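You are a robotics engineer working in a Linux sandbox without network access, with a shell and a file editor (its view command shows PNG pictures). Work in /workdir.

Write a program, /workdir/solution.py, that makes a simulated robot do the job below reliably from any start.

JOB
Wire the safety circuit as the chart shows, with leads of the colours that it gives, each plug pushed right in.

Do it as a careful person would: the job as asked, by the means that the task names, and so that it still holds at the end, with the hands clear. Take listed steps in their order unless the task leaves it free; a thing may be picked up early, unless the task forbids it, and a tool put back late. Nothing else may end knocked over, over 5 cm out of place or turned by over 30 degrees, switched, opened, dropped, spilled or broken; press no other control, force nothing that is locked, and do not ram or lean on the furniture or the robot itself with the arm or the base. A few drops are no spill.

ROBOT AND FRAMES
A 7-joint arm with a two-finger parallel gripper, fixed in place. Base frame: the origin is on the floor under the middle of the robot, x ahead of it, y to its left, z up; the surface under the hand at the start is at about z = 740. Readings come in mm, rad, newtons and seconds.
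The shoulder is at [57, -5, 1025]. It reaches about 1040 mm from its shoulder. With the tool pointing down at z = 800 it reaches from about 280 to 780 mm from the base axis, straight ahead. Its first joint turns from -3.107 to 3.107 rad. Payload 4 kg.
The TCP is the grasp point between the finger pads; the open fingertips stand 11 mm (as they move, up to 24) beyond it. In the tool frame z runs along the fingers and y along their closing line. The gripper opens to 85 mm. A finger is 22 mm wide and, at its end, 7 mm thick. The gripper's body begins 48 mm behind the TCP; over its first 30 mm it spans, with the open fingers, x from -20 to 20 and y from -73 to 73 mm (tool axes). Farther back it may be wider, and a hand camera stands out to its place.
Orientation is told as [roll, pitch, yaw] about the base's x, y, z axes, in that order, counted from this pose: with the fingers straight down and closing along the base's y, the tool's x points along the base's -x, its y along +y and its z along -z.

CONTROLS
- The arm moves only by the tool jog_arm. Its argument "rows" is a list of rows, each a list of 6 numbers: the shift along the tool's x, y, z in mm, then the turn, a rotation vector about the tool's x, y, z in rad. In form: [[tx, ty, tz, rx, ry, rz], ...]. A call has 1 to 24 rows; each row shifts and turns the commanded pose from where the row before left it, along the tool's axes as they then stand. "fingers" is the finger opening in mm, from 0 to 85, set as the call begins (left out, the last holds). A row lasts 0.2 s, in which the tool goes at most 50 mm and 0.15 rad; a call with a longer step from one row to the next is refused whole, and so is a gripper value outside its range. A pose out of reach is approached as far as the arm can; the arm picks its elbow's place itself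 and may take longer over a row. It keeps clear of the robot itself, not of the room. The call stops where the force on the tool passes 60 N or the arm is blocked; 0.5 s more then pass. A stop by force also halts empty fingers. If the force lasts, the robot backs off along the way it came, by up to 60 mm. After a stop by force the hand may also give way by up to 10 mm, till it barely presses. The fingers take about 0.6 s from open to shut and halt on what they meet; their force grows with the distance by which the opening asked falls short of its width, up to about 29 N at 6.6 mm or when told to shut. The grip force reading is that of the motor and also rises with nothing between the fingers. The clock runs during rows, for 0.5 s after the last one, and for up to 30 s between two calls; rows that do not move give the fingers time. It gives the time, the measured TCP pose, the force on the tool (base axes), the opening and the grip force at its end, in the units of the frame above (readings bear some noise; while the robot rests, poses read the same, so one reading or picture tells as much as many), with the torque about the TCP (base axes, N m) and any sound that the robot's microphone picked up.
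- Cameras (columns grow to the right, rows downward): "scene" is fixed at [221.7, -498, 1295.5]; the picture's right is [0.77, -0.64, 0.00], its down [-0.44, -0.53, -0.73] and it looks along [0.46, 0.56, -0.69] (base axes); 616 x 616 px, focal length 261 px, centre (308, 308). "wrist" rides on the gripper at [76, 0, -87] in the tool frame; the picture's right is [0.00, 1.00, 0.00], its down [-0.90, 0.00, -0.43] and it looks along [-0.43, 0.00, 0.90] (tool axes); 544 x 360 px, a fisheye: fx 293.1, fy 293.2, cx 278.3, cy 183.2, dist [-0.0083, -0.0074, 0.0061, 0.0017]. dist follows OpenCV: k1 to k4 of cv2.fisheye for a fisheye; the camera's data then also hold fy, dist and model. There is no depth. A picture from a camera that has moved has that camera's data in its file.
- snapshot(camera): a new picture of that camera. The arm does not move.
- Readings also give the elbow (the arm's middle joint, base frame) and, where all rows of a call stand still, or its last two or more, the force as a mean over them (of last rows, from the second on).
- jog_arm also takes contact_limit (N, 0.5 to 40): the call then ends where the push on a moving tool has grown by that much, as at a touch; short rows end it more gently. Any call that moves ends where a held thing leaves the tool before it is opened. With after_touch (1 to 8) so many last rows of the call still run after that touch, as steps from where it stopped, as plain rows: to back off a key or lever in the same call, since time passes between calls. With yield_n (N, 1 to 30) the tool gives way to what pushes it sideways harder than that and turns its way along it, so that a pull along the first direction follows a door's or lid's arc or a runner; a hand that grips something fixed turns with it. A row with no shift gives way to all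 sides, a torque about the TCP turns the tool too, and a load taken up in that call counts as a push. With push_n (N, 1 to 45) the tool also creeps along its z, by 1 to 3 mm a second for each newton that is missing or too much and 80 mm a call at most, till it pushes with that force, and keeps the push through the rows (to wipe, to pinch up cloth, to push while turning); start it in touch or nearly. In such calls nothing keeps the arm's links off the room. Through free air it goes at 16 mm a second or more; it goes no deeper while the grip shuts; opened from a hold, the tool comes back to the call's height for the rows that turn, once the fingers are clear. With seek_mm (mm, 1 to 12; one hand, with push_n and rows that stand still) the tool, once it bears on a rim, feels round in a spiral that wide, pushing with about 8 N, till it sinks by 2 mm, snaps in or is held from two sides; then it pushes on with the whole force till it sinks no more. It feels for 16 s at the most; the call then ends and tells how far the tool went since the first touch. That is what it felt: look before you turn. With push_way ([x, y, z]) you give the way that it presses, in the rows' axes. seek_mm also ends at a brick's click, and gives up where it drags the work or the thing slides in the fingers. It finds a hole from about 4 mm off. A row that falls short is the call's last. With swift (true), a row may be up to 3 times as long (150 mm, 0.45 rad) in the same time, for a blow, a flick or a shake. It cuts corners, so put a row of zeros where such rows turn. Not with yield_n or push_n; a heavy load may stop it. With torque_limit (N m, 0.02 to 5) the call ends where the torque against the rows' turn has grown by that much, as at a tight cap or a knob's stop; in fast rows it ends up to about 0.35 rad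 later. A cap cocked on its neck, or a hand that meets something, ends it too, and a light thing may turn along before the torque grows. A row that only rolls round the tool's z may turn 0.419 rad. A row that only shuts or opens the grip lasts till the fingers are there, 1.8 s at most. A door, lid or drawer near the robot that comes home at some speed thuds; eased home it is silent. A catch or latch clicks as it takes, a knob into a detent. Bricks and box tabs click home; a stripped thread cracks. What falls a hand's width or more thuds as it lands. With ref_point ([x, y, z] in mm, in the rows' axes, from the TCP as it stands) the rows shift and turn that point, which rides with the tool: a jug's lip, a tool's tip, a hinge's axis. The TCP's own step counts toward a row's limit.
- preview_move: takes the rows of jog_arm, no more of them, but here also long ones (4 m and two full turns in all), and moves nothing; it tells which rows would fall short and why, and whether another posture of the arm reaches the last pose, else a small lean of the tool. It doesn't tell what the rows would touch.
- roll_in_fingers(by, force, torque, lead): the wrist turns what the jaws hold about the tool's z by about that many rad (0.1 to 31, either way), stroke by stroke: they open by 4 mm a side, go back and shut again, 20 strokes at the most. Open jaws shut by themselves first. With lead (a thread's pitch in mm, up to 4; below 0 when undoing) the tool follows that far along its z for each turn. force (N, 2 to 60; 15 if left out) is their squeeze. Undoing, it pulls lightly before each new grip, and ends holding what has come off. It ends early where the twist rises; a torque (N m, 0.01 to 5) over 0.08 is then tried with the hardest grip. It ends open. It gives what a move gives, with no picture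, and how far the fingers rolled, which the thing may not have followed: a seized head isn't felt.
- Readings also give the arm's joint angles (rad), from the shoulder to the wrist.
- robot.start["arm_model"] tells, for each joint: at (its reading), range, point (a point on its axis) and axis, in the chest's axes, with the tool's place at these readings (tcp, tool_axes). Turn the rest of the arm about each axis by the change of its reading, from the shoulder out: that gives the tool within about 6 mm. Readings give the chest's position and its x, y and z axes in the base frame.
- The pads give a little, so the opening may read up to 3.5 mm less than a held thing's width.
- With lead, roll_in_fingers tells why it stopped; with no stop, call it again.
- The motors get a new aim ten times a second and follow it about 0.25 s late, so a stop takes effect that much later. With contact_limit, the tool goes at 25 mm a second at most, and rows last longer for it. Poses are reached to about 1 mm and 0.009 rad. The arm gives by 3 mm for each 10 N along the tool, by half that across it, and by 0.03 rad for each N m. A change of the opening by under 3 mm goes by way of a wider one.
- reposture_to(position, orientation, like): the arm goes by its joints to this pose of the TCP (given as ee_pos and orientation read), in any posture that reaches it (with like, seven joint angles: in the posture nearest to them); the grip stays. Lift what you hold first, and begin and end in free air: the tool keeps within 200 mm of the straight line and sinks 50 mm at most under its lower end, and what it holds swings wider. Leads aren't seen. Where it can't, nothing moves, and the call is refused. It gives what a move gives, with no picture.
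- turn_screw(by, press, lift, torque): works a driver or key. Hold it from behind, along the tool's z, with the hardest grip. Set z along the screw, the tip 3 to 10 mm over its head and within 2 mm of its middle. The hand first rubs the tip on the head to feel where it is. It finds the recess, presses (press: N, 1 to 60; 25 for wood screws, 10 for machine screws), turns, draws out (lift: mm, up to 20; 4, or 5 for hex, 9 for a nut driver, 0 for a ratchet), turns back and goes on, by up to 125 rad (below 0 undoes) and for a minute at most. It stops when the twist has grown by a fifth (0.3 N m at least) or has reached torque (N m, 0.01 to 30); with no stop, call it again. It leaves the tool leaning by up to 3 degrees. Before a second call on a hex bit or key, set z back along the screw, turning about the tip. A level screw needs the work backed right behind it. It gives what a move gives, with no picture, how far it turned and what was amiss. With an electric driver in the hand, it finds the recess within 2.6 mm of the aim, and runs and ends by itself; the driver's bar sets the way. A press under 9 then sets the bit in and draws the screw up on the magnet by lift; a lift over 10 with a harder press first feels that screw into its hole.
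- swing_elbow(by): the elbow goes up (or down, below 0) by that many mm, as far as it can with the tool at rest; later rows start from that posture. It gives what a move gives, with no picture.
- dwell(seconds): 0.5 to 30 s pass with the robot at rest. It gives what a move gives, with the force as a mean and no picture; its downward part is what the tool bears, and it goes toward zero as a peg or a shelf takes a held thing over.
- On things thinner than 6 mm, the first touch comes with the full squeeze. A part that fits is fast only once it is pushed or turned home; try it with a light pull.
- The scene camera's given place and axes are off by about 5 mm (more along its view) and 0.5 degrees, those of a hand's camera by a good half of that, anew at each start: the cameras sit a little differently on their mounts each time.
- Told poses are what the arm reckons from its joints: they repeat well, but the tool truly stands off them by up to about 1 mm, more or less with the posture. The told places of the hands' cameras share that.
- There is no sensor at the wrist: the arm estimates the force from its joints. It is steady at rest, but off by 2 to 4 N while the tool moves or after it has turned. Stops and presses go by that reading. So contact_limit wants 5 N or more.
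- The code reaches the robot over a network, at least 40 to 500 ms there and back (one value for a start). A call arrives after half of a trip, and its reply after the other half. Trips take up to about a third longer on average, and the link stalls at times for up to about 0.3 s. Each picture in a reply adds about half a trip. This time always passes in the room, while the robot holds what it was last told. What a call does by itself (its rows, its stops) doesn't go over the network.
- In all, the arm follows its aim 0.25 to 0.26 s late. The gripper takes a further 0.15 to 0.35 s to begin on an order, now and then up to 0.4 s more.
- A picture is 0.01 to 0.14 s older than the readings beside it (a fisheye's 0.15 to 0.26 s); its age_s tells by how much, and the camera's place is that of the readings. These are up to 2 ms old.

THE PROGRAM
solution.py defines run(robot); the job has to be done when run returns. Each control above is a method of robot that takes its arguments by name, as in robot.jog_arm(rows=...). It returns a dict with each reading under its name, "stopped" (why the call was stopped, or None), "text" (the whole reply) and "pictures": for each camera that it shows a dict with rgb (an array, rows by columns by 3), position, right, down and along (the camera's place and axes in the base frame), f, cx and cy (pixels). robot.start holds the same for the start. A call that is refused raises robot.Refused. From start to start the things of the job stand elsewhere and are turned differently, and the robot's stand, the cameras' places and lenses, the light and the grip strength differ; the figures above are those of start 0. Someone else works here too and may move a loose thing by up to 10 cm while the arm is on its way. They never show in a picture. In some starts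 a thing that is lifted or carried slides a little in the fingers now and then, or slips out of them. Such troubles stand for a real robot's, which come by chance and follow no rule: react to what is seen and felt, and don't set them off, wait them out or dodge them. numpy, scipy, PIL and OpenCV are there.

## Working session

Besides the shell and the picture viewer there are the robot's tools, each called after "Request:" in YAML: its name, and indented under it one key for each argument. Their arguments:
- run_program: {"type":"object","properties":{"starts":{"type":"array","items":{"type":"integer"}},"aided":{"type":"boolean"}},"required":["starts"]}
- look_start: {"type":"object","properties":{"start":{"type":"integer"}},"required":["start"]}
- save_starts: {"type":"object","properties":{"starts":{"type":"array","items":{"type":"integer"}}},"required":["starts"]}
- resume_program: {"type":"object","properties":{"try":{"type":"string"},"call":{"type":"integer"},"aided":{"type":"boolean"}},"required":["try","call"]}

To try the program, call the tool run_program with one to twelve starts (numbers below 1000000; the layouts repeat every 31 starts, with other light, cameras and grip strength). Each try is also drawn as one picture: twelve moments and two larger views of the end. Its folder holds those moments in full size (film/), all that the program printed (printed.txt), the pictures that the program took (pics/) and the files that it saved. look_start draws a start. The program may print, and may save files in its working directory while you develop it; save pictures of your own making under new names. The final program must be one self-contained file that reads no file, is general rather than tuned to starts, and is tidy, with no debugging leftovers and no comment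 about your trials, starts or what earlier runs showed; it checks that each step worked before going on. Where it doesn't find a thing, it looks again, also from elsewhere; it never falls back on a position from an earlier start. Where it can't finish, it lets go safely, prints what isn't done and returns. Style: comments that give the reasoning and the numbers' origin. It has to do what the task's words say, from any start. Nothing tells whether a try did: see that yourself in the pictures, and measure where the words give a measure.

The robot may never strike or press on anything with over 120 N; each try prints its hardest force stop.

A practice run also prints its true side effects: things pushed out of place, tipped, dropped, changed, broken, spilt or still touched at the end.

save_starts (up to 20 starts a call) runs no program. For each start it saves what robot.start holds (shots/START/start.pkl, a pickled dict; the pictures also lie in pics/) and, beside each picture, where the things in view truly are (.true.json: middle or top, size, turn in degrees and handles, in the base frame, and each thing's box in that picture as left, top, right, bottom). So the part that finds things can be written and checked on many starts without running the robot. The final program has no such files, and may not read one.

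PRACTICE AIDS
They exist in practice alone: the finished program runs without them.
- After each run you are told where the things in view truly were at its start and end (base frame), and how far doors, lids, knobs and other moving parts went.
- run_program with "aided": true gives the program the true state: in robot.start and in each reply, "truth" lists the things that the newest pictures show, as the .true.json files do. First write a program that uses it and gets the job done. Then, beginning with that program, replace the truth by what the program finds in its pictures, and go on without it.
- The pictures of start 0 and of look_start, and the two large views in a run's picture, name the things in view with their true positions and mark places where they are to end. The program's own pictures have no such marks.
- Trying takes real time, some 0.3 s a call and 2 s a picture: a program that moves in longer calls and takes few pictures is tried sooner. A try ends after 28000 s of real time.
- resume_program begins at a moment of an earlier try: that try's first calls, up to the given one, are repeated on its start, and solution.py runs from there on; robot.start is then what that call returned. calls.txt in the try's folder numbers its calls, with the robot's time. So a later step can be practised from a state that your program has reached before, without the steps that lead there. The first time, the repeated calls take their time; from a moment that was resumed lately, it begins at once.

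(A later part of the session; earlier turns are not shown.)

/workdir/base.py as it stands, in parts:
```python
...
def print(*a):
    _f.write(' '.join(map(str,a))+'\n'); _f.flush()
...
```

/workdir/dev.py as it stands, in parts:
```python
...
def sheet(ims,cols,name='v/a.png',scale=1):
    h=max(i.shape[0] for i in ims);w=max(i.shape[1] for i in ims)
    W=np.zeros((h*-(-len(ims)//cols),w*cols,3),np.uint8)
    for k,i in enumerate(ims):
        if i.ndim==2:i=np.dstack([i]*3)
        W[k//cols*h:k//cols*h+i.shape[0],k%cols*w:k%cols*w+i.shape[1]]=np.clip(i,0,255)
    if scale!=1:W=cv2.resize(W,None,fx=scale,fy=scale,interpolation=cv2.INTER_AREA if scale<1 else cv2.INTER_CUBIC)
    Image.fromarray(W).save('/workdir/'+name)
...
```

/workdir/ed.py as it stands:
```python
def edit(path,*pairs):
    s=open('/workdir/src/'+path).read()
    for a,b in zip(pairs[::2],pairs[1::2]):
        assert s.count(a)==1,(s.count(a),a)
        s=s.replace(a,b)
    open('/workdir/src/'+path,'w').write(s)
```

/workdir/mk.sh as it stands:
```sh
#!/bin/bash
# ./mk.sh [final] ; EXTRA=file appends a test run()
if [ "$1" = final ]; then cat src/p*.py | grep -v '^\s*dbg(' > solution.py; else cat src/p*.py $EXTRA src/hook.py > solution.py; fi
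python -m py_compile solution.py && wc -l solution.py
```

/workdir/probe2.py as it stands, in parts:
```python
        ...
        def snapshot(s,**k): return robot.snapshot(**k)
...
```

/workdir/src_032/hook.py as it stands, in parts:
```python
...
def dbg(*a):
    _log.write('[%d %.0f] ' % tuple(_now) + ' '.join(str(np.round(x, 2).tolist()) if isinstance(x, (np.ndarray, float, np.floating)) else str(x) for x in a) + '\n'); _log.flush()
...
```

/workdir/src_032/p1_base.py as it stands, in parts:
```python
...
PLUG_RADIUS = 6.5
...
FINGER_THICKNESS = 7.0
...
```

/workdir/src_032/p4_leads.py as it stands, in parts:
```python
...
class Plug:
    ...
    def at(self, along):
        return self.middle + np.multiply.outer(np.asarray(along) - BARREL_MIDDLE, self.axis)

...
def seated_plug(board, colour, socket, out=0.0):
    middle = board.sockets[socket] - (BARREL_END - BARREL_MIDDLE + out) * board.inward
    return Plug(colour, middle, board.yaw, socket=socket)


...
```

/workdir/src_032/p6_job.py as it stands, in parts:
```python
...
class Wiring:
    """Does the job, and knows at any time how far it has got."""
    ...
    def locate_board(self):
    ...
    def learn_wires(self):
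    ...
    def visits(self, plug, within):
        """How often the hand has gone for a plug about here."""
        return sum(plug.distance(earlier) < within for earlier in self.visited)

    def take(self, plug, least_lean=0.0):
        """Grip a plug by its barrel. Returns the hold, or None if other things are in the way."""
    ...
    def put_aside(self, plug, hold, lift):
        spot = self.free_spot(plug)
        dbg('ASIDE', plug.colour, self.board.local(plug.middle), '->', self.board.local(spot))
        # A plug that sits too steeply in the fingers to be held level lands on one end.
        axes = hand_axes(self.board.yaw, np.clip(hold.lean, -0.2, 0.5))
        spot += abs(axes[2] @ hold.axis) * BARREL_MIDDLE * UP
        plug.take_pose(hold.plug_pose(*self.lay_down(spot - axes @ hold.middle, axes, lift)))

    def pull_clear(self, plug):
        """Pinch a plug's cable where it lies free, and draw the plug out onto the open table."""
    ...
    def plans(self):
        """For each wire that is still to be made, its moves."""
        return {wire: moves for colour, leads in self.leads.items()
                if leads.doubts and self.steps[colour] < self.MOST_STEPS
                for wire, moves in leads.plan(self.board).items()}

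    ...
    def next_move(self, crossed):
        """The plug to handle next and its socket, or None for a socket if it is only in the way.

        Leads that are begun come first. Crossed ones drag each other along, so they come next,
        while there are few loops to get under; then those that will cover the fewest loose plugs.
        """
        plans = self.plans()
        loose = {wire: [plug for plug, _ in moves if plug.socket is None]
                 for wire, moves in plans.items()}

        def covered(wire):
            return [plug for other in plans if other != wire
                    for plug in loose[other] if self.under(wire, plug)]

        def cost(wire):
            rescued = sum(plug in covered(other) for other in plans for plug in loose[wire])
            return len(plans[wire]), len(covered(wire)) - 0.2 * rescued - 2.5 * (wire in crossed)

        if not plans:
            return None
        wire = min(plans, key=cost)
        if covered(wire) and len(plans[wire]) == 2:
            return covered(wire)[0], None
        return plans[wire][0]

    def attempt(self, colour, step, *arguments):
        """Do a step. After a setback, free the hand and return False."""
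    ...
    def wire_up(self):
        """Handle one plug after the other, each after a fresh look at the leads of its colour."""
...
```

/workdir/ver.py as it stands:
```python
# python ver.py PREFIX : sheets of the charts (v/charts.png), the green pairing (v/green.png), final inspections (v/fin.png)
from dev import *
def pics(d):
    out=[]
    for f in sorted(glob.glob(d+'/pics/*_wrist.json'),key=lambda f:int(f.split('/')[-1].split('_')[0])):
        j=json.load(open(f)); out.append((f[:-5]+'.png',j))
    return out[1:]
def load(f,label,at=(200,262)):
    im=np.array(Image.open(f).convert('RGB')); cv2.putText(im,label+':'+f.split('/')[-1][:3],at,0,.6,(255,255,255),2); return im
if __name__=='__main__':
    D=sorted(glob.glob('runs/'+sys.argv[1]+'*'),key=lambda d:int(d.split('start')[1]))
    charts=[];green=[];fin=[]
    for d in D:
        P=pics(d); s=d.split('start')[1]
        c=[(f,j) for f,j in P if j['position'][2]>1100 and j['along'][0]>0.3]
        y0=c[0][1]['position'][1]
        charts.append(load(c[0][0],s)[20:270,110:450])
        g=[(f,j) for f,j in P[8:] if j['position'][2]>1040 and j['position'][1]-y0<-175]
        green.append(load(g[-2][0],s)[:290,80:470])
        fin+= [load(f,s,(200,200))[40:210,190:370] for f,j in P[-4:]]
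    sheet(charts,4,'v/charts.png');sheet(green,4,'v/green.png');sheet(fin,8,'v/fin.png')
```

View /workdir/v/a.png

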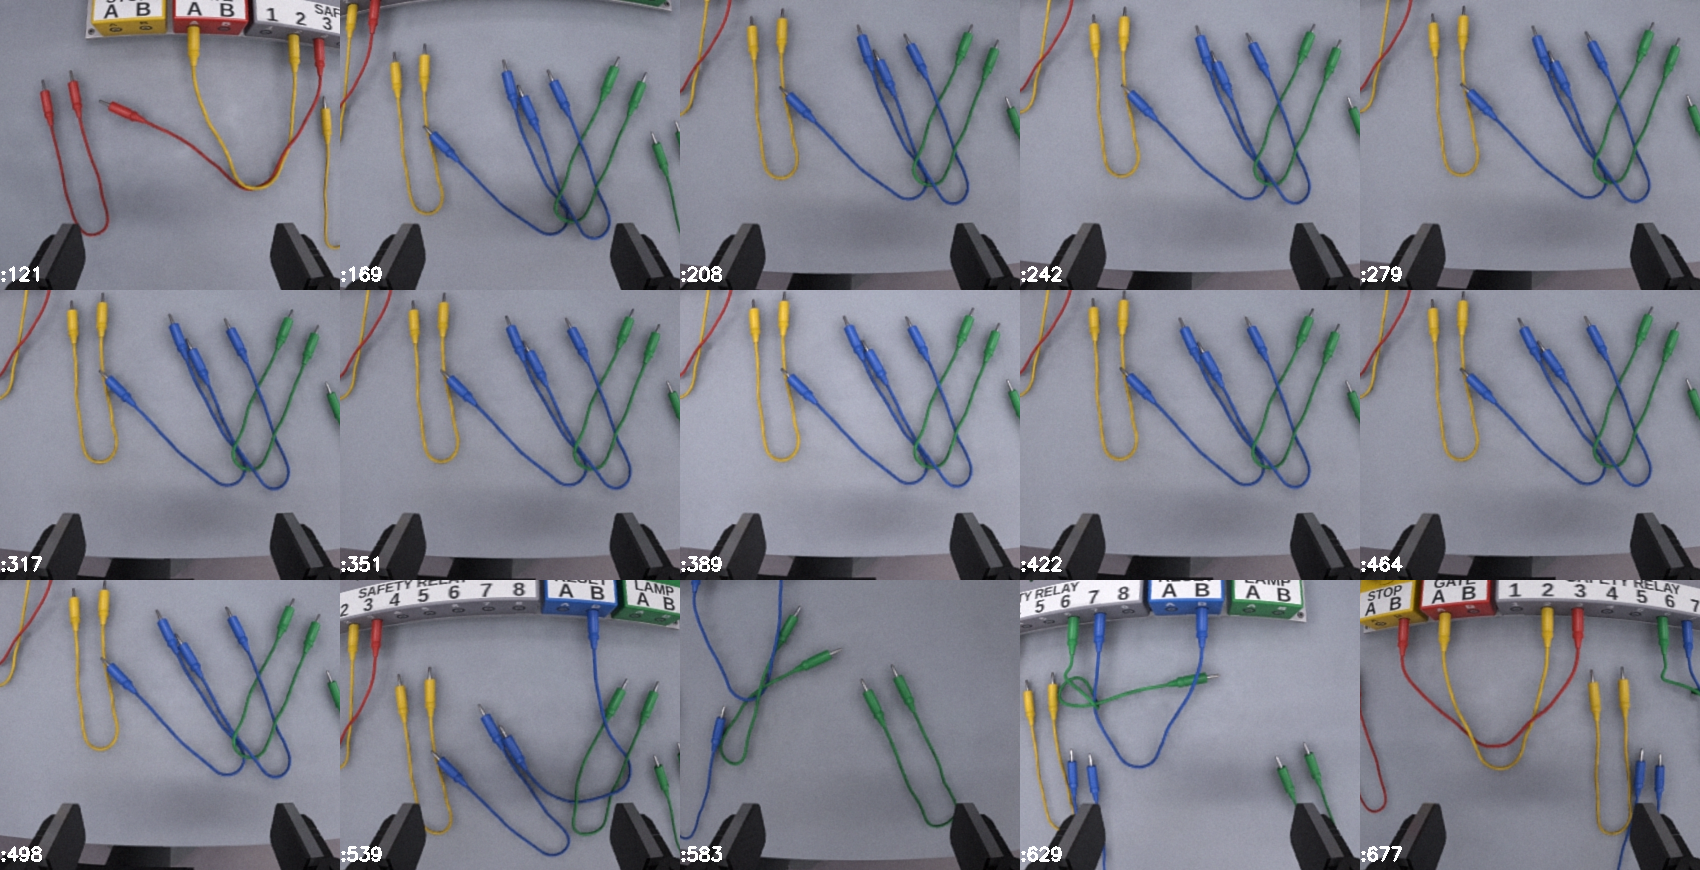

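View /workdir/v/green.png

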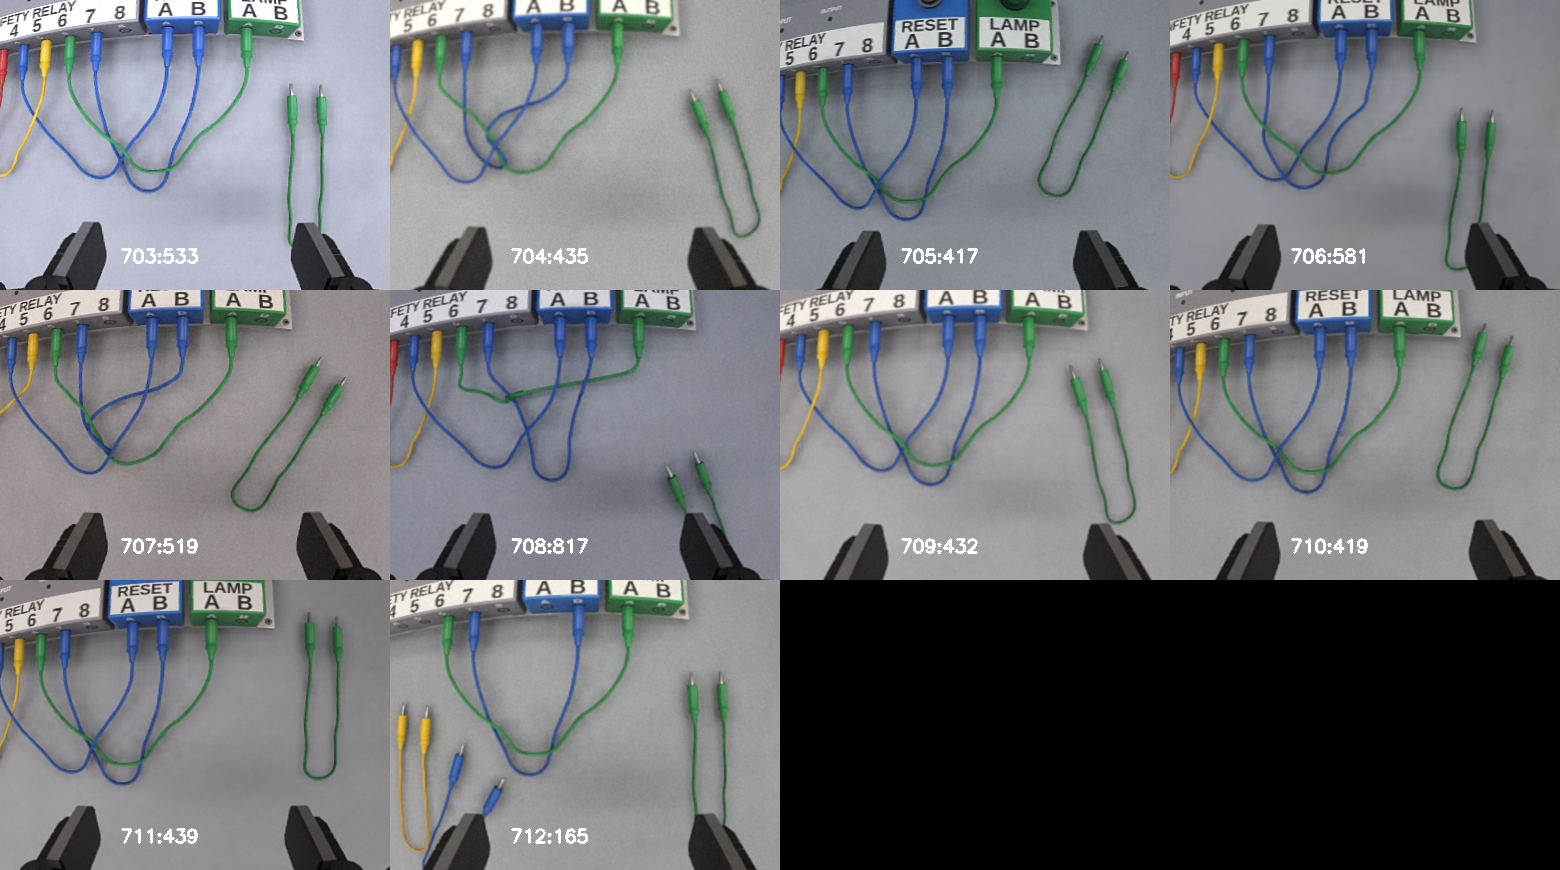

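```bash
cd /workdir && grep -n "def draw_out" -A22 src/p6_job.py; python callno.py 032_start708:169 032_start708:208
```

```text
411:    def draw_out(self, plug):
412-        """Get a plug that cannot be gripped into the open: by its twin or its cable, in turn."""
413-        twin, visits = plug.twin, self.visits(plug, 25)
414-        # A seated twin is only taken out again once the cable has been tried twice.
415-        by_twin = visits % 2 if twin.socket is None else not visits % 3
416-        way_back = self.board.local(twin.middle)[0] - self.OPEN_TABLE
417-        if by_twin and way_back > 55 and (hold := self.take(twin)):
418-            dbg('BYTWIN')
419-            self.put_aside(twin, hold, 30)
420-        else:
421-            self.pull_clear(plug)
422-
423-    def move_away(self, plug):
424-        if hold := self.take(plug):
425-            self.put_aside(plug, hold, 12)
426-        else:
427-            self.draw_out(plug)
428-
429-    # ---- plugging in
430-
431-    def pose_before(self, hold, socket):
432-        """The tool's pose with the held plug before its socket, if it can go on from there."""
433-        board, mouth = self.board, self.board.sockets[socket]
032_start708:169 228 228 140
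032_start708:208 228 228 175
```

```bash
cd /workdir && python - <<'E'
from ed import edit
edit('p6_job.py',
'''    def draw_out(self, plug):
''','''    def beside(self, plug):
        """The loose plugs of other leads that pass within a finger's room, the nearest first."""
        def gap(other):
            lead = np.r_[other.at(range(0, 60, 5)), other.cable]
            return np.linalg.norm(lead - plug.middle, axis=1).min()

        return sorted((other for other in self.loose if other.twin not in (None, plug, plug.twin)
                       and min(gap(other), gap(other.twin)) < 2 * PLUG_RADIUS + FINGER_THICKNESS),
                      key=plug.distance)

    def draw_out(self, plug):
''',
'''        if by_twin and way_back > 55 and (hold := self.take(twin)):
            dbg('BYTWIN')
            self.put_aside(twin, hold, 30)
        else:
            self.pull_clear(plug)
''','''        handles = [twin] if by_twin and way_back > 55 else []
        # After two tries in vain, the next two go for the leads that hem it in.
        if (visits - 1) % 4 > 1:
            handles[:0] = self.beside(plug)
        for handle in handles:
            if hold := self.take(handle):
                dbg('BYTWIN', handle is twin)
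                self.put_aside(handle, hold, 30)
                return
        self.pull_clear(plug)
''',
'''        if covered(wire) and len(plans[wire]) == 2:
            return covered(wire)[0], None
''','''        # A plug that will not be moved is left for now: making the wire may well free it.
        movable = [plug for plug in covered(wire) if self.visits(plug, 25) < 5]
        if movable and len(plans[wire]) == 2:
            return movable[0], None
''')
E
cat > probe3.py <<'E'

def run(robot):
    robot.start=dict(robot.start)
    robot.start.setdefault("arm_model",{"point":[[0,0,0],[57,-5,0]]})
    robot.start["pictures"]=robot.snapshot(camera="wrist")["pictures"]
    w=Wiring(robot)
    w.locate_board(); w.learn_wires()
    for c,socks in (('red',(1,6)),('yellow',(2,5))):
        L=w.leads[c]; L.plugs=[seated_plug(w.board,c,s) for s in socks]; L.count=2
        for p in L.plugs: p.home=True
    w.wire_up()
    print({c:(L.done,w.steps[c]) for c,L in w.leads.items()})
E
EXTRA=probe3.py ./mk.sh; awk 'length>100 && !/dbg/' src/p*.py
```

```text
1782 solution.py
```

Request:
resume_program:
  try: "032_start708"
  call: 139

```text
start 708: the program ran to its end; ended at 716 s after 230 calls; force stops 0; side effects: none; picture: runs/033_start708/film.png
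truly, at the start (base frame, mm): red lead middle [462.0, 342.0, 743.0]; red plug middle [568.0, 385.0, 746.0], turned -78.0 degrees; red plug middle [576.0, 346.0, 746.0], turned -78.0 degrees; red lead middle [449.0, 228.0, 745.0]; red plug middle [547.0, 286.0, 746.0], turned -70.0 degrees; red plug middle [562.0, 246.0, 746.0], turned -72.0 degrees; yellow lead middle [442.0, 196.0, 744.0]; yellow plug middle [562.0, 188.0, 746.0], turned -99.0 degrees; yellow plug middle [542.0, 153.0, 746.0], turned -101.0 degrees; yellow lead middle [439.0, -5.0, 743.0]; yellow plug middle [548.0, 28.0, 746.0], turned -83.0 degrees; yellow plug middle [553.0, -11.0, 746.0], turned -83.0 degrees; blue lead middle [465.0, -86.0, 743.0]; blue plug middle [580.0, -74.0, 746.0], turned -94.0 degrees; blue plug middle [577.0, -114.0, 746.0], turned -94.0 degrees; blue lead middle [405.0, -198.0, 744.0]
truly, at the end (base frame, mm): red lead middle [462.0, 342.0, 743.0]; red plug middle [568.0, 385.0, 746.0], turned -78.0 degrees; red plug middle [576.0, 346.0, 746.0], turned -78.0 degrees; red lead middle [534.0, 152.0, 760.0]; red plug middle [630.0, 255.0, 774.0], turned -90.0 degrees; red plug middle [630.0, 51.0, 774.0], turned -90.0 degrees; yellow lead middle [522.0, 143.0, 758.0]; yellow plug middle [630.0, 202.0, 774.0], turned -90.0 degrees; yellow plug middle [630.0, 85.0, 774.0], turned -90.0 degrees; yellow lead middle [438.0, 4.0, 743.0]; yellow plug middle [548.0, 28.0, 746.0], turned -84.0 degrees; yellow plug middle [552.0, -10.0, 746.0], turned -92.0 degrees; blue lead middle [530.0, -77.0, 758.0]; blue plug middle [630.0, 17.0, 774.0], turned -90.0 degrees; blue plug middle [631.0, -168.0, 774.0], turned -90.0 degrees; blue lead middle [554.0, -134.0, 760.0]
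{'red': (True, 0), 'yellow': (True, 0), 'blue': (np.True_, 5), 'green': (np.True_, 4)}
```

```bash
cd /workdir; grep -v "  \. " runs/033_start708/log.txt | grep "MOVE\|BYTWIN\|SETBACK\|PULL\|AWAY" | cut -c1-120 | head -50
```

```text
[39 340] MOVE blue [-157.16, -131.96, 6.52] -> 10
[62 384] MOVE blue [-54.05, -186.8, 6.5] -> 13
[88 428] MOVE green [-98.33, -257.07, 6.49] -> 9
[111 478] MOVE green [-111.73, -250.31, 6.49] -> 14
[136 525] MOVE blue [-230.17, -109.64, 6.48] -> 12
[163 578] MOVE blue [-200.11, -33.96, 6.52] -> 7
[187 627] MOVE green [-201.22, -309.13, 6.44] -> 11
[209 675] MOVE green [-149.78, -334.31, 6.44] -> 15
```

```bash
cd /workdir && python - <<'E'
s=open('probe3.py').read()
s=s.replace("    w.wire_up()\n","""    L=w.leads['blue']
    for k in range(5):
        w.attempt('blue',w.survey,L)
        ps=sorted(L.plugs,key=lambda p:-p.middle[1])
        if k==0: ref=ps[0].twin
        ref=min(ps,key=ref.distance)
        print(k,[np.round(p.middle[:2]).tolist() for p in ps],'stuck',np.round(ref.middle[:2]),'beside',[np.round(p.middle[:2]).tolist() for p in w.beside(ref)])
        if not w.beside(ref): break
        while (w.visits(ref,25)-1)%4<2 or not w.visits(ref,25): w.visited.append(Plug('blue',ref.middle,ref.yaw))
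        w.attempt('blue',w.draw_out,ref)
    w.wire_up()
""")
open('probe3.py','w').write(s)
E
EXTRA=probe3.py ./mk.sh
```

```text
1792 solution.py
```

Request:
resume_program:
  try: "032_start708"
  call: 174

```text
start 708: the program ran to its end; ended at 852 s after 271 calls; force stops 0; side effects: none; picture: runs/034_start708/film.png
truly, at the start (base frame, mm): red lead middle [462.0, 342.0, 743.0]; red plug middle [568.0, 385.0, 746.0], turned -78.0 degrees; red plug middle [576.0, 346.0, 746.0], turned -78.0 degrees; red lead middle [449.0, 228.0, 745.0]; red plug middle [547.0, 286.0, 746.0], turned -70.0 degrees; red plug middle [562.0, 246.0, 746.0], turned -72.0 degrees; yellow lead middle [442.0, 196.0, 744.0]; yellow plug middle [562.0, 188.0, 746.0], turned -99.0 degrees; yellow plug middle [542.0, 153.0, 746.0], turned -101.0 degrees; yellow lead middle [439.0, -5.0, 743.0]; yellow plug middle [548.0, 28.0, 746.0], turned -83.0 degrees; yellow plug middle [553.0, -11.0, 746.0], turned -83.0 degrees; blue lead middle [465.0, -86.0, 743.0]; blue plug middle [580.0, -74.0, 746.0], turned -94.0 degrees; blue plug middle [577.0, -114.0, 746.0], turned -94.0 degrees; blue lead middle [405.0, -198.0, 744.0]
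truly, at the end (base frame, mm): red lead middle [462.0, 342.0, 743.0]; red plug middle [568.0, 385.0, 746.0], turned -78.0 degrees; red plug middle [576.0, 346.0, 746.0], turned -78.0 degrees; red lead middle [534.0, 152.0, 760.0]; red plug middle [630.0, 255.0, 774.0], turned -90.0 degrees; red plug middle [630.0, 51.0, 774.0], turned -90.0 degrees; yellow lead middle [522.0, 143.0, 758.0]; yellow plug middle [630.0, 202.0, 774.0], turned -90.0 degrees; yellow plug middle [630.0, 85.0, 774.0], turned -90.0 degrees; yellow lead middle [435.0, -3.0, 743.0]; yellow plug middle [548.0, 28.0, 746.0], turned -83.0 degrees; yellow plug middle [545.0, -6.0, 746.0], turned -78.0 degrees; blue lead middle [531.0, -76.0, 757.0]; blue plug middle [630.0, 17.0, 774.0], turned -90.0 degrees; blue plug middle [631.0, -168.0, 774.0], turned -90.0 degrees; blue lead middle [551.0, -137.0, 764.0]
0 [[455.0, -32.0], [523.0, -112.0], [492.0, -135.0], [514.0, -173.0]] stuck [ 523. -112.] beside [[492.0, -135.0], [514.0, -173.0]]
1 [[456.0, -32.0], [505.0, -125.0], [419.0, -126.0], [499.0, -178.0]] stuck [ 505. -125.] beside []
With a blue lead, a finger came down on something.
{'red': (True, 0), 'yellow': (True, 0), 'blue': (np.True_, 7), 'green': (np.True_, 4)}
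```

```bash
cd /workdir && ./mk.sh final && awk 'length>100' solution.py; grep -n -i "dbg\|inject\|pickle\|open(" solution.py; md5sum solution.py; cp solution.py v/solution_035.py; cp -r src src_035; diff v/solution_032.py solution.py
```

```text
1721 solution.py
765d0e1967adb72b65cf7e8e297a196d  solution.py
1476a1477,1486
>     def beside(self, plug):
>         """The loose plugs of other leads that pass within a finger's room, the nearest first."""
>         def gap(other):
>             lead = np.r_[other.at(range(0, 60, 5)), other.cable]
>             return np.linalg.norm(lead - plug.middle, axis=1).min()
> 
>         return sorted((other for other in self.loose if other.twin not in (None, plug, plug.twin)
>                        and min(gap(other), gap(other.twin)) < 2 * PLUG_RADIUS + FINGER_THICKNESS),
>                       key=plug.distance)
> 
1483,1486c1493,1501
<         if by_twin and way_back > 55 and (hold := self.take(twin)):
<             self.put_aside(twin, hold, 30)
<         else:
<             self.pull_clear(plug)
---
>         handles = [twin] if by_twin and way_back > 55 else []
>         # After two tries in vain, the next two go for the leads that hem it in.
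>         if (visits - 1) % 4 > 1:
>             handles[:0] = self.beside(plug)
>         for handle in handles:
>             if hold := self.take(handle):
>                 self.put_aside(handle, hold, 30)
>                 return
>         self.pull_clear(plug)
1629,1630c1644,1647
<         if covered(wire) and len(plans[wire]) == 2:
<             return covered(wire)[0], None
---
>         # A plug that will not be moved is left for now: making the wire may well free it.
>         movable = [plug for plug in covered(wire) if self.visits(plug, 25) < 5]
>         if movable and len(plans[wire]) == 2:
>             return movable[0], None
```

Request:
run_program:
  starts: [734,735,736,737,738,739,740,741,742,743]

```text
start 734: the program ran to its end; ended at 1135 s after 521 calls; force stops 1, the hardest at 60 N; side effects: none; picture: runs/035_start734/film.png
truly, at the start (base frame, mm): red lead middle [316.0, 295.0, 745.0]; red plug middle [429.0, 300.0, 746.0], turned -98.0 degrees; red plug middle [426.0, 257.0, 746.0], turned -102.0 degrees; red lead middle [403.0, 336.0, 746.0]; red plug middle [515.0, 341.0, 746.0], turned -95.0 degrees; red plug middle [512.0, 301.0, 746.0], turned -95.0 degrees; yellow lead middle [403.0, 254.0, 743.0]; yellow plug middle [514.0, 228.0, 746.0], turned -114.0 degrees; yellow plug middle [498.0, 192.0, 746.0], turned -113.0 degrees; yellow lead middle [435.0, 172.0, 743.0]; yellow plug middle [540.0, 127.0, 746.0], turned -124.0 degrees; yellow plug middle [518.0, 94.0, 746.0], turned -124.0 degrees; blue lead middle [410.0, -43.0, 743.0]; blue plug middle [516.0, 0.0, 746.0], turned -78.0 degrees; blue plug middle [524.0, -39.0, 746.0], turned -78.0 degrees; blue lead middle [425.0, -120.0, 743.0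]
truly, at the end (base frame, mm): red lead middle [482.0, 203.0, 763.0]; red plug middle [580.0, 305.0, 774.0], turned -90.0 degrees; red plug middle [580.0, 101.0, 774.0], turned -90.0 degrees; red lead middle [477.0, 257.0, 762.0]; red plug middle [580.0, 339.0, 774.0], turned -90.0 degrees; red plug middle [580.0, 169.0, 774.0], turned -90.0 degrees; yellow lead middle [472.0, 192.0, 758.0]; yellow plug middle [580.0, 252.0, 774.0], turned -90.0 degrees; yellow plug middle [580.0, 135.0, 774.0], turned -90.0 degrees; yellow lead middle [479.0, 128.0, 766.0]; yellow plug middle [580.0, 218.0, 774.0], turned -90.0 degrees; yellow plug middle [580.0, 33.0, 774.0], turned -90.0 degrees; blue lead middle [480.0, -25.0, 758.0]; blue plug middle [580.0, 67.0, 774.0], turned -90.0 degrees; blue plug middle [581.0, -118.0, 774.0], turned -90.0 degrees; blue lead middle [472.0, -90.0, 758.0]
With a blue lead, the fingers did not shut on what they went for.
All wires are made, and each plug was seen to be right in.

start 735: the program ran to its end; ended at 921 s after 471 calls; force stops 0; side effects: none; picture: runs/035_start735/film.png
truly, at the start (base frame, mm): red lead middle [626.0, 453.0, 743.0]; red plug middle [736.0, 424.0, 746.0], turned -115.0 degrees; red plug middle [719.0, 388.0, 746.0], turned -115.0 degrees; red lead middle [515.0, 291.0, 743.0]; red plug middle [629.0, 282.0, 746.0], turned -105.0 degrees; red plug middle [619.0, 243.0, 746.0], turned -105.0 degrees; yellow lead middle [472.0, 201.0, 743.0]; yellow plug middle [583.0, 172.0, 746.0], turned -115.0 degrees; yellow plug middle [566.0, 136.0, 746.0], turned -115.0 degrees; yellow lead middle [453.0, 16.0, 743.0]; yellow plug middle [559.0, 59.0, 746.0], turned -79.0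 degrees; yellow plug middle [567.0, 19.0, 746.0], turned -79.0 degrees; blue lead middle [490.0, -75.0, 743.0]; blue plug middle [604.0, -62.0, 746.0], turned -94.0 degrees; blue plug middle [602.0, -102.0, 746.0], turned -94.0 degrees; blue lead middle [460.0, -209.0, 746.0]
truly, at the end (base frame, mm): red lead middle [577.0, 203.0, 759.0]; red plug middle [680.0, 289.0, 774.0], turned -90.0 degrees; red plug middle [680.0, 119.0, 774.0], turned -90.0 degrees; red lead middle [584.0, 153.0, 758.0]; red plug middle [680.0, 255.0, 774.0], turned -90.0 degrees; red plug middle [680.0, 51.0, 774.0], turned -90.0 degrees; yellow lead middle [572.0, 143.0, 758.0]; yellow plug middle [680.0, 202.0, 774.0], turned -90.0 degrees; yellow plug middle [680.0, 85.0, 774.0], turned -90.0 degrees; yellow lead middle [579.0, 77.0, 761.0]; yellow plug middle [680.0, 168.0, 774.0], turned -90.0 degrees; yellow plug middle [680.0, -17.0, 774.0], turned -90.0 degrees; blue lead middle [579.0, -74.0, 761.0]; blue plug middle [680.0, 17.0, 774.0], turned -90.0 degrees; blue plug middle [681.0, -168.0, 774.0], turned -90.0 degrees; blue lead middle [602.0, -116.0, 763.0]
All wires are made, and each plug was seen to be right in.

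start 736: the program ran to its end; ended at 870 s after 422 calls; force stops 0; side effects: none; picture: runs/035_start736/film.png
truly, at the start (base frame, mm): red lead middle [460.0, 485.0, 743.0]; red plug middle [571.0, 514.0, 746.0], turned -85.0 degrees; red plug middle [574.0, 474.0, 746.0], turned -85.0 degrees; red lead middle [414.0, 348.0, 743.0]; red plug middle [515.0, 409.0, 746.0], turned -64.0 degrees; red plug middle [521.0, 369.0, 746.0], turned -67.0 degrees; yellow lead middle [519.0, 269.0, 743.0]; yellow plug middle [611.0, 328.0, 746.0], turned -71.0 degrees; yellow plug middle [634.0, 296.0, 746.0], turned -69.0 degrees; yellow lead middle [487.0, 142.0, 743.0]; yellow plug middle [598.0, 172.0, 746.0], turned -85.0 degrees; yellow plug middle [601.0, 132.0, 746.0], turned -85.0 degrees; blue lead middle [484.0, 84.0, 743.0]; blue plug middle [598.0, 101.0, 746.0], turned -92.0 degrees; blue plug middle [596.0, 61.0, 746.0], turned -92.0 degrees; blue lead middle [467.0, -26.0, 743.0]
truly, at the end (base frame, mm): red lead middle [577.0, 353.0, 761.0]; red plug middle [680.0, 439.0, 774.0], turned -90.0 degrees; red plug middle [680.0, 269.0, 774.0], turned -90.0 degrees; red lead middle [582.0, 302.0, 763.0]; red plug middle [680.0, 405.0, 774.0], turned -90.0 degrees; red plug middle [680.0, 201.0, 774.0], turned -90.0 degrees; yellow lead middle [572.0, 293.0, 757.0]; yellow plug middle [680.0, 352.0, 774.0], turned -90.0 degrees; yellow plug middle [680.0, 235.0, 774.0], turned -90.0 degrees; yellow lead middle [580.0, 226.0, 760.0]; yellow plug middle [680.0, 318.0, 774.0], turned -90.0 degrees; yellow plug middle [680.0, 133.0, 774.0], turned -90.0 degrees; blue lead middle [578.0, 73.0, 763.0]; blue plug middle [680.0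, 167.0, 774.0], turned -90.0 degrees; blue plug middle [680.0, -18.0, 774.0], turned -90.0 degrees; blue lead middle [572.0, 8.0, 758.0]
All wires are made, and each plug was seen to be right in.

start 737: the program ran to its end; ended at 845 s after 466 calls; force stops 0; side effects: none; picture: runs/035_start737/film.png
truly, at the start (base frame, mm): red lead middle [413.0, 340.0, 743.0]; red plug middle [526.0, 358.0, 746.0], turned -91.0 degrees; red plug middle [525.0, 319.0, 746.0], turned -91.0 degrees; red lead middle [497.0, 284.0, 743.0]; red plug middle [609.0, 307.0, 746.0], turned -88.0 degrees; red plug middle [610.0, 267.0, 746.0], turned -88.0 degrees; yellow lead middle [435.0, 104.0, 743.0]; yellow plug middle [530.0, 168.0, 746.0], turned -66.0 degrees; yellow lead middle [472.0, -29.0, 744.0]; yellow plug middle [556.0, 50.0, 747.0], turned -59.0 degrees; yellow plug middle [576.0, 16.0, 747.0], turned -57.0 degrees; blue lead middle [483.0, 2.0, 746.0]; blue plug middle [591.0, -41.0, 746.0], turned -121.0 degrees; blue plug middle [567.0, -75.0, 746.0], turned -127.0 degrees; blue lead middle [508.0, -187.0, 743.0]; blue plug middle [615.0, -161.0, 746.0], turned -78.0 degrees
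truly, at the end (base frame, mm): red lead middle [578.0, 201.0, 760.0]; red plug middle [680.0, 289.0, 774.0], turned -90.0 degrees; red plug middle [680.0, 119.0, 774.0], turned -90.0 degrees; red lead middle [584.0, 153.0, 758.0]; red plug middle [680.0, 255.0, 774.0], turned -90.0 degrees; red plug middle [680.0, 51.0, 774.0], turned -90.0 degrees; yellow lead middle [572.0, 145.0, 760.0]; yellow plug middle [680.0, 202.0, 774.0], turned -90.0 degrees; yellow plug middle [680.0, 85.0, 774.0], turned -90.0 degrees; yellow lead middle [595.0, 74.0, 764.0]; yellow plug middle [680.0, 168.0, 774.0], turned 90.0 degrees; yellow plug middle [680.0, -17.0, 774.0], turned 90.0 degrees; blue lead middle [579.0, -77.0, 758.0]; blue plug middle [680.0, 17.0, 774.0], turned -90.0 degrees; blue plug middle [680.0, -168.0, 774.0], turned -90.0 degrees; blue lead middle [574.0, -129.0, 759.0]
All wires are made, and each plug was seen to be right in.

start 738: the program ran to its end; ended at 908 s after 529 calls; force stops 0; side effects: none; picture: runs/035_start738/film.png
truly, at the start (base frame, mm): red lead middle [556.0, 393.0, 743.0]; red plug middle [667.0, 420.0, 746.0], turned -86.0 degrees; red plug middle [669.0, 380.0, 746.0], turned -86.0 degrees; red lead middle [448.0, 248.0, 743.0]; red plug middle [561.0, 269.0, 746.0], turned -90.0 degrees; red plug middle [561.0, 229.0, 746.0], turned -90.0 degrees; yellow lead middle [488.0, 133.0, 745.0]; yellow plug middle [587.0, 190.0, 746.0], turned -69.0 degrees; yellow plug middle [600.0, 155.0, 747.0], turned -69.0 degrees; yellow lead middle [491.0, 115.0, 745.0]; yellow plug middle [601.0, 89.0, 746.0], turned -116.0 degrees; yellow plug middle [588.0, 51.0, 746.0], turned -113.0 degrees; blue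 lead middle [483.0, -90.0, 743.0]; blue plug middle [593.0, -57.0, 746.0], turned -83.0 degrees; blue plug middle [598.0, -96.0, 746.0], turned -83.0 degrees; blue lead middle [530.0, -208.0, 744.0]
truly, at the end (base frame, mm): red lead middle [577.0, 202.0, 767.0]; red plug middle [680.0, 289.0, 774.0], turned -90.0 degrees; red plug middle [680.0, 119.0, 774.0], turned -90.0 degrees; red lead middle [583.0, 144.0, 768.0]; red plug middle [680.0, 255.0, 774.0], turned -90.0 degrees; red plug middle [680.0, 51.0, 774.0], turned -90.0 degrees; yellow lead middle [597.0, 129.0, 765.0]; yellow plug middle [680.0, 202.0, 774.0], turned -89.0 degrees; yellow plug middle [680.0, 85.0, 774.0], turned -90.0 degrees; yellow lead middle [597.0, 89.0, 768.0]; yellow plug middle [680.0, 168.0, 774.0], turned -90.0 degrees; yellow plug middle [680.0, -17.0, 774.0], turned -91.0 degrees; blue lead middle [577.0, -74.0, 770.0]; blue plug middle [680.0, 17.0, 774.0], turned -90.0 degrees; blue plug middle [681.0, -168.0, 774.0], turned -90.0 degrees; blue lead middle [587.0, -123.0, 761.0]
With a yellow lead, a finger came down on something.
With a yellow lead, a finger came down on something.
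All wires are made, and each plug was seen to be right in.

start 739: the program ran to its end; ended at 911 s after 487 calls; force stops 0; side effects: none; picture: runs/035_start739/film.png
truly, at the start (base frame, mm): red lead middle [462.0, 342.0, 743.0]; red plug middle [568.0, 385.0, 746.0], turned -78.0 degrees; red plug middle [576.0, 346.0, 746.0], turned -78.0 degrees; red lead middle [449.0, 228.0, 745.0]; red plug middle [547.0, 286.0, 746.0], turned -70.0 degrees; red plug middle [562.0, 246.0, 746.0], turned -72.0 degrees; yellow lead middle [442.0, 196.0, 744.0]; yellow plug middle [562.0, 188.0, 746.0], turned -99.0 degrees; yellow plug middle [542.0, 153.0, 746.0], turned -101.0 degrees; yellow lead middle [439.0, -5.0, 743.0]; yellow plug middle [548.0, 28.0, 746.0], turned -83.0 degrees; yellow plug middle [553.0, -12.0, 746.0], turned -83.0 degrees; blue lead middle [465.0, -86.0, 743.0]; blue plug middle [579.0, -75.0, 746.0], turned -94.0 degrees; blue plug middle [577.0, -114.0, 746.0], turned -94.0 degrees; blue lead middle [405.0, -199.0, 744.0]
truly, at the end (base frame, mm): red lead middle [528.0, 202.0, 760.0]; red plug middle [630.0, 289.0, 774.0], turned -90.0 degrees; red plug middle [630.0, 119.0, 774.0], turned -90.0 degrees; red lead middle [534.0, 152.0, 760.0]; red plug middle [630.0, 255.0, 774.0], turned -90.0 degrees; red plug middle [630.0, 51.0, 774.0], turned -90.0 degrees; yellow lead middle [522.0, 143.0, 758.0]; yellow plug middle [630.0, 202.0, 774.0], turned -90.0 degrees; yellow plug middle [630.0, 85.0, 774.0], turned -90.0 degrees; yellow lead middle [529.0, 77.0, 761.0]; yellow plug middle [630.0, 168.0, 774.0], turned -90.0 degrees; yellow plug middle [630.0, -17.0, 774.0], turned -90.0 degrees;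 blue lead middle [529.0, -74.0, 760.0]; blue plug middle [630.0, 17.0, 774.0], turned -90.0 degrees; blue plug middle [630.0, -168.0, 774.0], turned -90.0 degrees; blue lead middle [555.0, -135.0, 760.0]
With a blue lead, the fingers did not shut on what they went for.
All wires are made, and each plug was seen to be right in.

start 740: the program ran to its end; ended at 807 s after 451 calls; force stops 0; side effects: none; picture: runs/035_start740/film.png
truly, at the start (base frame, mm): red lead middle [586.0, 534.0, 743.0]; red plug middle [698.0, 554.0, 746.0], turned -90.0 degrees; red plug middle [698.0, 514.0, 746.0], turned -90.0 degrees; red lead middle [429.0, 347.0, 748.0]; red plug middle [534.0, 393.0, 750.0], turned 119.0 degrees; red plug middle [533.0, 357.0, 746.0], turned 87.0 degrees; yellow lead middle [496.0, 377.0, 743.0]; yellow plug middle [608.0, 356.0, 746.0], turned -109.0 degrees; yellow plug middle [594.0, 319.0, 746.0], turned -113.0 degrees; yellow lead middle [475.0, 155.0, 743.0]; yellow plug middle [582.0, 197.0, 746.0], turned -79.0 degrees; yellow plug middle [589.0, 158.0, 746.0], turned -79.0 degrees; blue lead middle [456.0, 62.0, 745.0]; blue plug middle [559.0, 110.0, 746.0], turned -78.0 degrees; blue plug middle [574.0, 64.0, 746.0], turned -82.0 degrees; blue lead middle [499.0, 14.0, 743.0]
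truly, at the end (base frame, mm): red lead middle [577.0, 353.0, 761.0]; red plug middle [680.0, 439.0, 774.0], turned -90.0 degrees; red plug middle [679.0, 269.0, 774.0], turned -90.0 degrees; red lead middle [583.0, 303.0, 765.0]; red plug middle [680.0, 201.0, 774.0], turned 90.0 degrees; red plug middle [680.0, 405.0, 774.0], turned 90.0 degrees; yellow lead middle [572.0, 292.0, 758.0]; yellow plug middle [680.0, 352.0, 774.0], turned -90.0 degrees; yellow plug middle [680.0, 235.0, 774.0], turned -90.0 degrees; yellow lead middle [579.0, 228.0, 764.0]; yellow plug middle [680.0, 318.0, 774.0], turned -90.0 degrees; yellow plug middle [680.0, 133.0, 774.0], turned -90.0 degrees; blue lead middle [579.0, 73.0, 760.0]; blue plug middle [680.0, 167.0, 774.0], turned -90.0 degrees; blue plug middle [680.0, -18.0, 774.0], turned -90.0 degrees; blue lead middle [572.0, 8.0, 758.0]
All wires are made, and each plug was seen to be right in.

start 741: the program ran to its end; ended at 733 s after 426 calls; force stops 0; side effects: none; picture: runs/035_start741/film.png
truly, at the start (base frame, mm): red lead middle [481.0, 349.0, 743.0]; red plug middle [595.0, 343.0, 746.0], turned -104.0 degrees; red plug middle [585.0, 304.0, 746.0], turned -104.0 degrees; red lead middle [465.0, 201.0, 743.0]; red plug middle [574.0, 235.0, 746.0], turned -83.0 degrees; red plug middle [579.0, 195.0, 746.0], turned -83.0 degrees; yellow lead middle [477.0, 90.0, 743.0]; yellow plug middle [587.0, 120.0, 746.0], turned -82.0 degrees; yellow plug middle [591.0, 82.0, 746.0], turned -87.0 degrees; yellow lead middle [478.0, 14.0, 743.0]; yellow plug middle [589.0, -9.0, 746.0], turned -110.0 degrees; yellow plug middle [575.0, -47.0, 746.0], turned -114.0 degrees; blue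 lead middle [530.0, -150.0, 743.0]; blue plug middle [638.0, -113.0, 746.0], turned -81.0 degrees; blue plug middle [644.0, -152.0, 746.0], turned -81.0 degrees; blue lead middle [477.0, -219.0, 743.0]
truly, at the end (base frame, mm): red lead middle [577.0, 151.0, 763.0]; red plug middle [680.0, 239.0, 774.0], turned -90.0 degrees; red plug middle [680.0, 69.0, 774.0], turned -90.0 degrees; red lead middle [583.0, 102.0, 763.0]; red plug middle [680.0, 205.0, 774.0], turned -90.0 degrees; red plug middle [680.0, 1.0, 774.0], turned -90.0 degrees; yellow lead middle [572.0, 93.0, 758.0]; yellow plug middle [680.0, 152.0, 774.0], turned -90.0 degrees; yellow plug middle [680.0, 35.0, 774.0], turned -90.0 degrees; yellow lead middle [579.0, 27.0, 761.0]; yellow plug middle [680.0, 118.0, 774.0], turned -90.0 degrees; yellow plug middle [680.0, -67.0, 774.0], turned -90.0 degrees; blue lead middle [578.0, -126.0, 763.0]; blue plug middle [680.0, -33.0, 774.0], turned -90.0 degrees; blue plug middle [680.0, -218.0, 774.0], turned -90.0 degrees; blue lead middle [572.0, -193.0, 758.0]
All wires are made, and each plug was seen to be right in.

start 742: the program ran to its end; ended at 831 s after 442 calls; force stops 0; side effects: none; picture: runs/035_start742/film.png
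truly, at the start (base frame, mm): red lead middle [429.0, 409.0, 743.0]; red plug middle [534.0, 454.0, 746.0], turned -78.0 degrees; red plug middle [539.0, 423.0, 746.0], turned -71.0 degrees; red lead middle [483.0, 400.0, 745.0]; red plug middle [593.0, 370.0, 746.0], turned -116.0 degrees; red plug middle [576.0, 334.0, 746.0], turned -116.0 degrees; yellow lead middle [418.0, 292.0, 743.0]; yellow plug middle [532.0, 284.0, 746.0], turned -104.0 degrees; yellow plug middle [523.0, 245.0, 746.0], turned -104.0 degrees; yellow lead middle [438.0, 156.0, 743.0]; yellow plug middle [554.0, 169.0, 746.0], turned -88.0 degrees; yellow plug middle [546.0, 135.0, 746.0], turned -92.0 degrees; blue lead middle [472.0, 66.0, 743.0]; blue plug middle [583.0, 45.0, 746.0], turned -108.0 degrees; blue plug middle [574.0, 7.0, 746.0], turned -113.0 degrees; blue lead middle [475.0, -55.0, 743.0]
truly, at the end (base frame, mm): red lead middle [528.0, 300.0, 759.0]; red plug middle [630.0, 389.0, 774.0], turned -90.0 degrees; red plug middle [630.0, 219.0, 774.0], turned -90.0 degrees; red lead middle [533.0, 251.0, 762.0]; red plug middle [630.0, 355.0, 774.0], turned -90.0 degrees; red plug middle [630.0, 151.0, 774.0], turned -90.0 degrees; yellow lead middle [522.0, 243.0, 758.0]; yellow plug middle [630.0, 302.0, 774.0], turned -90.0 degrees; yellow plug middle [630.0, 185.0, 774.0], turned -90.0 degrees; yellow lead middle [529.0, 178.0, 762.0]; yellow plug middle [630.0, 268.0, 774.0], turned -90.0 degrees; yellow plug middle [630.0, 83.0, 774.0], turned -90.0 degrees; blue lead middle [529.0, 25.0, 763.0]; blue plug middle [630.0, 117.0, 774.0], turned -90.0 degrees; blue plug middle [630.0, -68.0, 774.0], turned -90.0 degrees; blue lead middle [522.0, -43.0, 757.0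]
All wires are made, and each plug was seen to be right in.

start 743: the program ran to its end; ended at 905 s after 501 calls; force stops 0; side effects: none; picture: runs/035_start743/film.png
truly, at the start (base frame, mm): red lead middle [499.0, 375.0, 743.0]; red plug middle [613.0, 365.0, 746.0], turned -105.0 degrees; red plug middle [602.0, 327.0, 746.0], turned -105.0 degrees; red lead middle [435.0, 144.0, 743.0]; red plug middle [547.0, 165.0, 746.0], turned -89.0 degrees; red plug middle [547.0, 125.0, 746.0], turned -89.0 degrees; yellow lead middle [539.0, 283.0, 743.0]; yellow plug middle [644.0, 237.0, 746.0], turned -125.0 degrees; yellow plug middle [621.0, 204.0, 746.0], turned -124.0 degrees; yellow lead middle [454.0, 34.0, 743.0]; yellow plug middle [568.0, 36.0, 746.0], turned -99.0 degrees; yellow plug middle [562.0, -4.0, 746.0], turned -99.0 degrees; blue lead middle [457.0, -67.0, 743.0]; blue plug middle [571.0, -56.0, 746.0], turned -95.0 degrees; blue plug middle [568.0, -96.0, 746.0], turned -95.0 degrees; blue lead middle [457.0, -131.0, 743.0]
truly, at the end (base frame, mm): red lead middle [578.0, 204.0, 759.0]; red plug middle [680.0, 289.0, 774.0], turned -90.0 degrees; red plug middle [680.0, 119.0, 774.0], turned -90.0 degrees; red lead middle [582.0, 153.0, 764.0]; red plug middle [680.0, 255.0, 774.0], turned -90.0 degrees; red plug middle [680.0, 51.0, 774.0], turned -90.0 degrees; yellow lead middle [572.0, 143.0, 758.0]; yellow plug middle [680.0, 202.0, 774.0], turned -90.0 degrees; yellow plug middle [680.0, 85.0, 774.0], turned -90.0 degrees; yellow lead middle [580.0, 76.0, 758.0]; yellow plug middle [680.0, 168.0, 774.0], turned -90.0 degrees; yellow plug middle [680.0, -17.0, 774.0], turned -90.0 degrees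; blue lead middle [579.0, -76.0, 763.0]; blue plug middle [680.0, 17.0, 774.0], turned -90.0 degrees; blue plug middle [681.0, -168.0, 774.0], turned -90.0 degrees; blue lead middle [572.0, -142.0, 758.0]
All wires are made, and each plug was seen to be right in.
```

```bash
cd /workdir; python - <<'E'
from ver import *
d='runs/035_start734'
P=pics(d)
C=[(int(l.split()[0]),l.split()[1]) for l in open(d+'/calls.txt') if 'snapshot' in l]
line=''
for (f,j),c in zip(P,C):
    z=j['position'][2]
    if z>1040: print(line); line='%s/c%d:'%(f.split('/')[-1][:3],c[0])
    else: line+=' H' if z<905 else (' I' if z>940 else ' v')
print(line)
E
```

```text
004/c3: v v v v v
019/c15:
022/c17:
028/c21:
031/c23:
033/c25:
036/c27: v v v
058/c44: v v v H I
087/c67: v v v H I
115/c91: v v v
136/c109: v v v H H I
167/c136: v v v H I
195/c161: v v v v v v
220/c184:
222/c186: v v v H I
249/c211: v v v H I
276/c236: v v v
295/c253: v v v H I
319/c276: v v v H I
344/c300: v v v H I
369/c323: v v v
388/c341: v v v H I
415/c367: v v v H I
438/c389: v v v H I
461/c411: v v v H I
486/c435: v v v H I
510/c458: v v v H I
533/c480: v I v H I I I I I I I I I
```

```bash
cd /workdir && sed -n '172,184p' runs/035_start734/calls.txt | tr '\n' ';'; cat > solution.py <<'E'
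def run(robot):
    print(robot.start["text"][:900])
    robot.snapshot(camera="wrist")
E
python - <<'E'
from ver import *
d='runs/035_start734'
P=[(f,j) for f,j in pics(d) if 195<=int(f.split('/')[-1][:3])<=220]
sheet([load(f,'',(100,280))[:290,100:440] for f,j in (P[0],P[4],P[5],P[6],P[7])],5,'v/a.png')
E
```

```text
172 381.3 s jog_arm;173 381.7 s snapshot;174 384.6 s jog_arm;175 387.4 s jog_arm;176 389.0 s jog_arm;177 390.7 s jog_arm;178 399.3 s jog_arm;179 401.3 s jog_arm;180 403.0 s jog_arm;181 405.2 s jog_arm;182 410.4 s jog_arm;183 412.7 s jog_arm;184 413.1 s snapshot;
```

View /workdir/v/a.png

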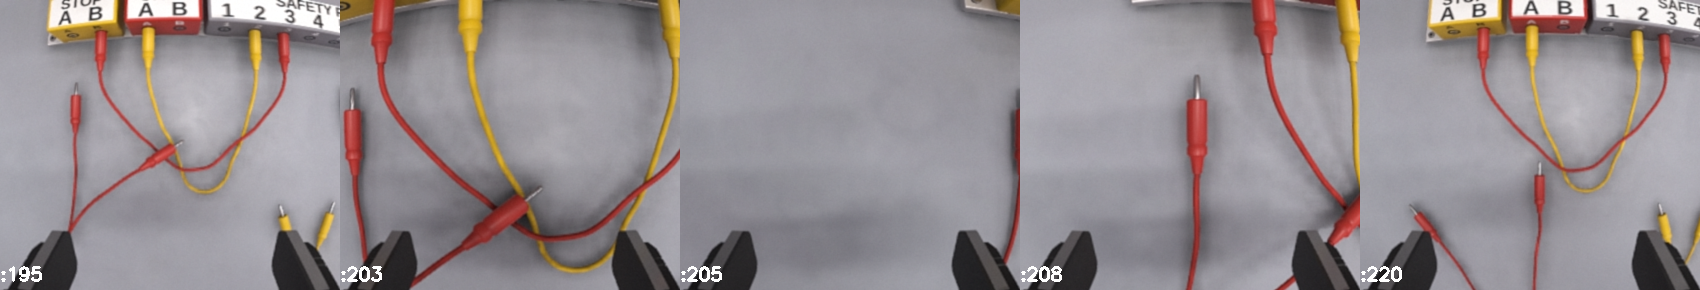

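```bash
cd /workdir && sed -n '329,341p' runs/035_start734/calls.txt | tr '\n' ';'; echo; sed -n '242,253p' runs/035_start734/calls.txt | tr '\n' ';'
```

```text
329 721.3 s snapshot;330 724.4 s jog_arm;331 727.4 s jog_arm;332 728.7 s jog_arm;333 730.1 s jog_arm;334 731.8 s jog_arm;335 732.9 s jog_arm;336 734.6 s jog_arm;337 736.4 s jog_arm;338 738.5 s jog_arm;339 743.6 s jog_arm;340 746.8 s jog_arm;341 747.2 s snapshot;
242 538.0 s snapshot;243 540.9 s jog_arm;244 543.8 s jog_arm;245 545.7 s jog_arm;246 547.4 s jog_arm;247 555.5 s jog_arm;248 556.9 s jog_arm;249 558.6 s jog_arm;250 560.8 s jog_arm;251 565.9 s jog_arm;252 567.8 s jog_arm;253 568.2 s snapshot;
```

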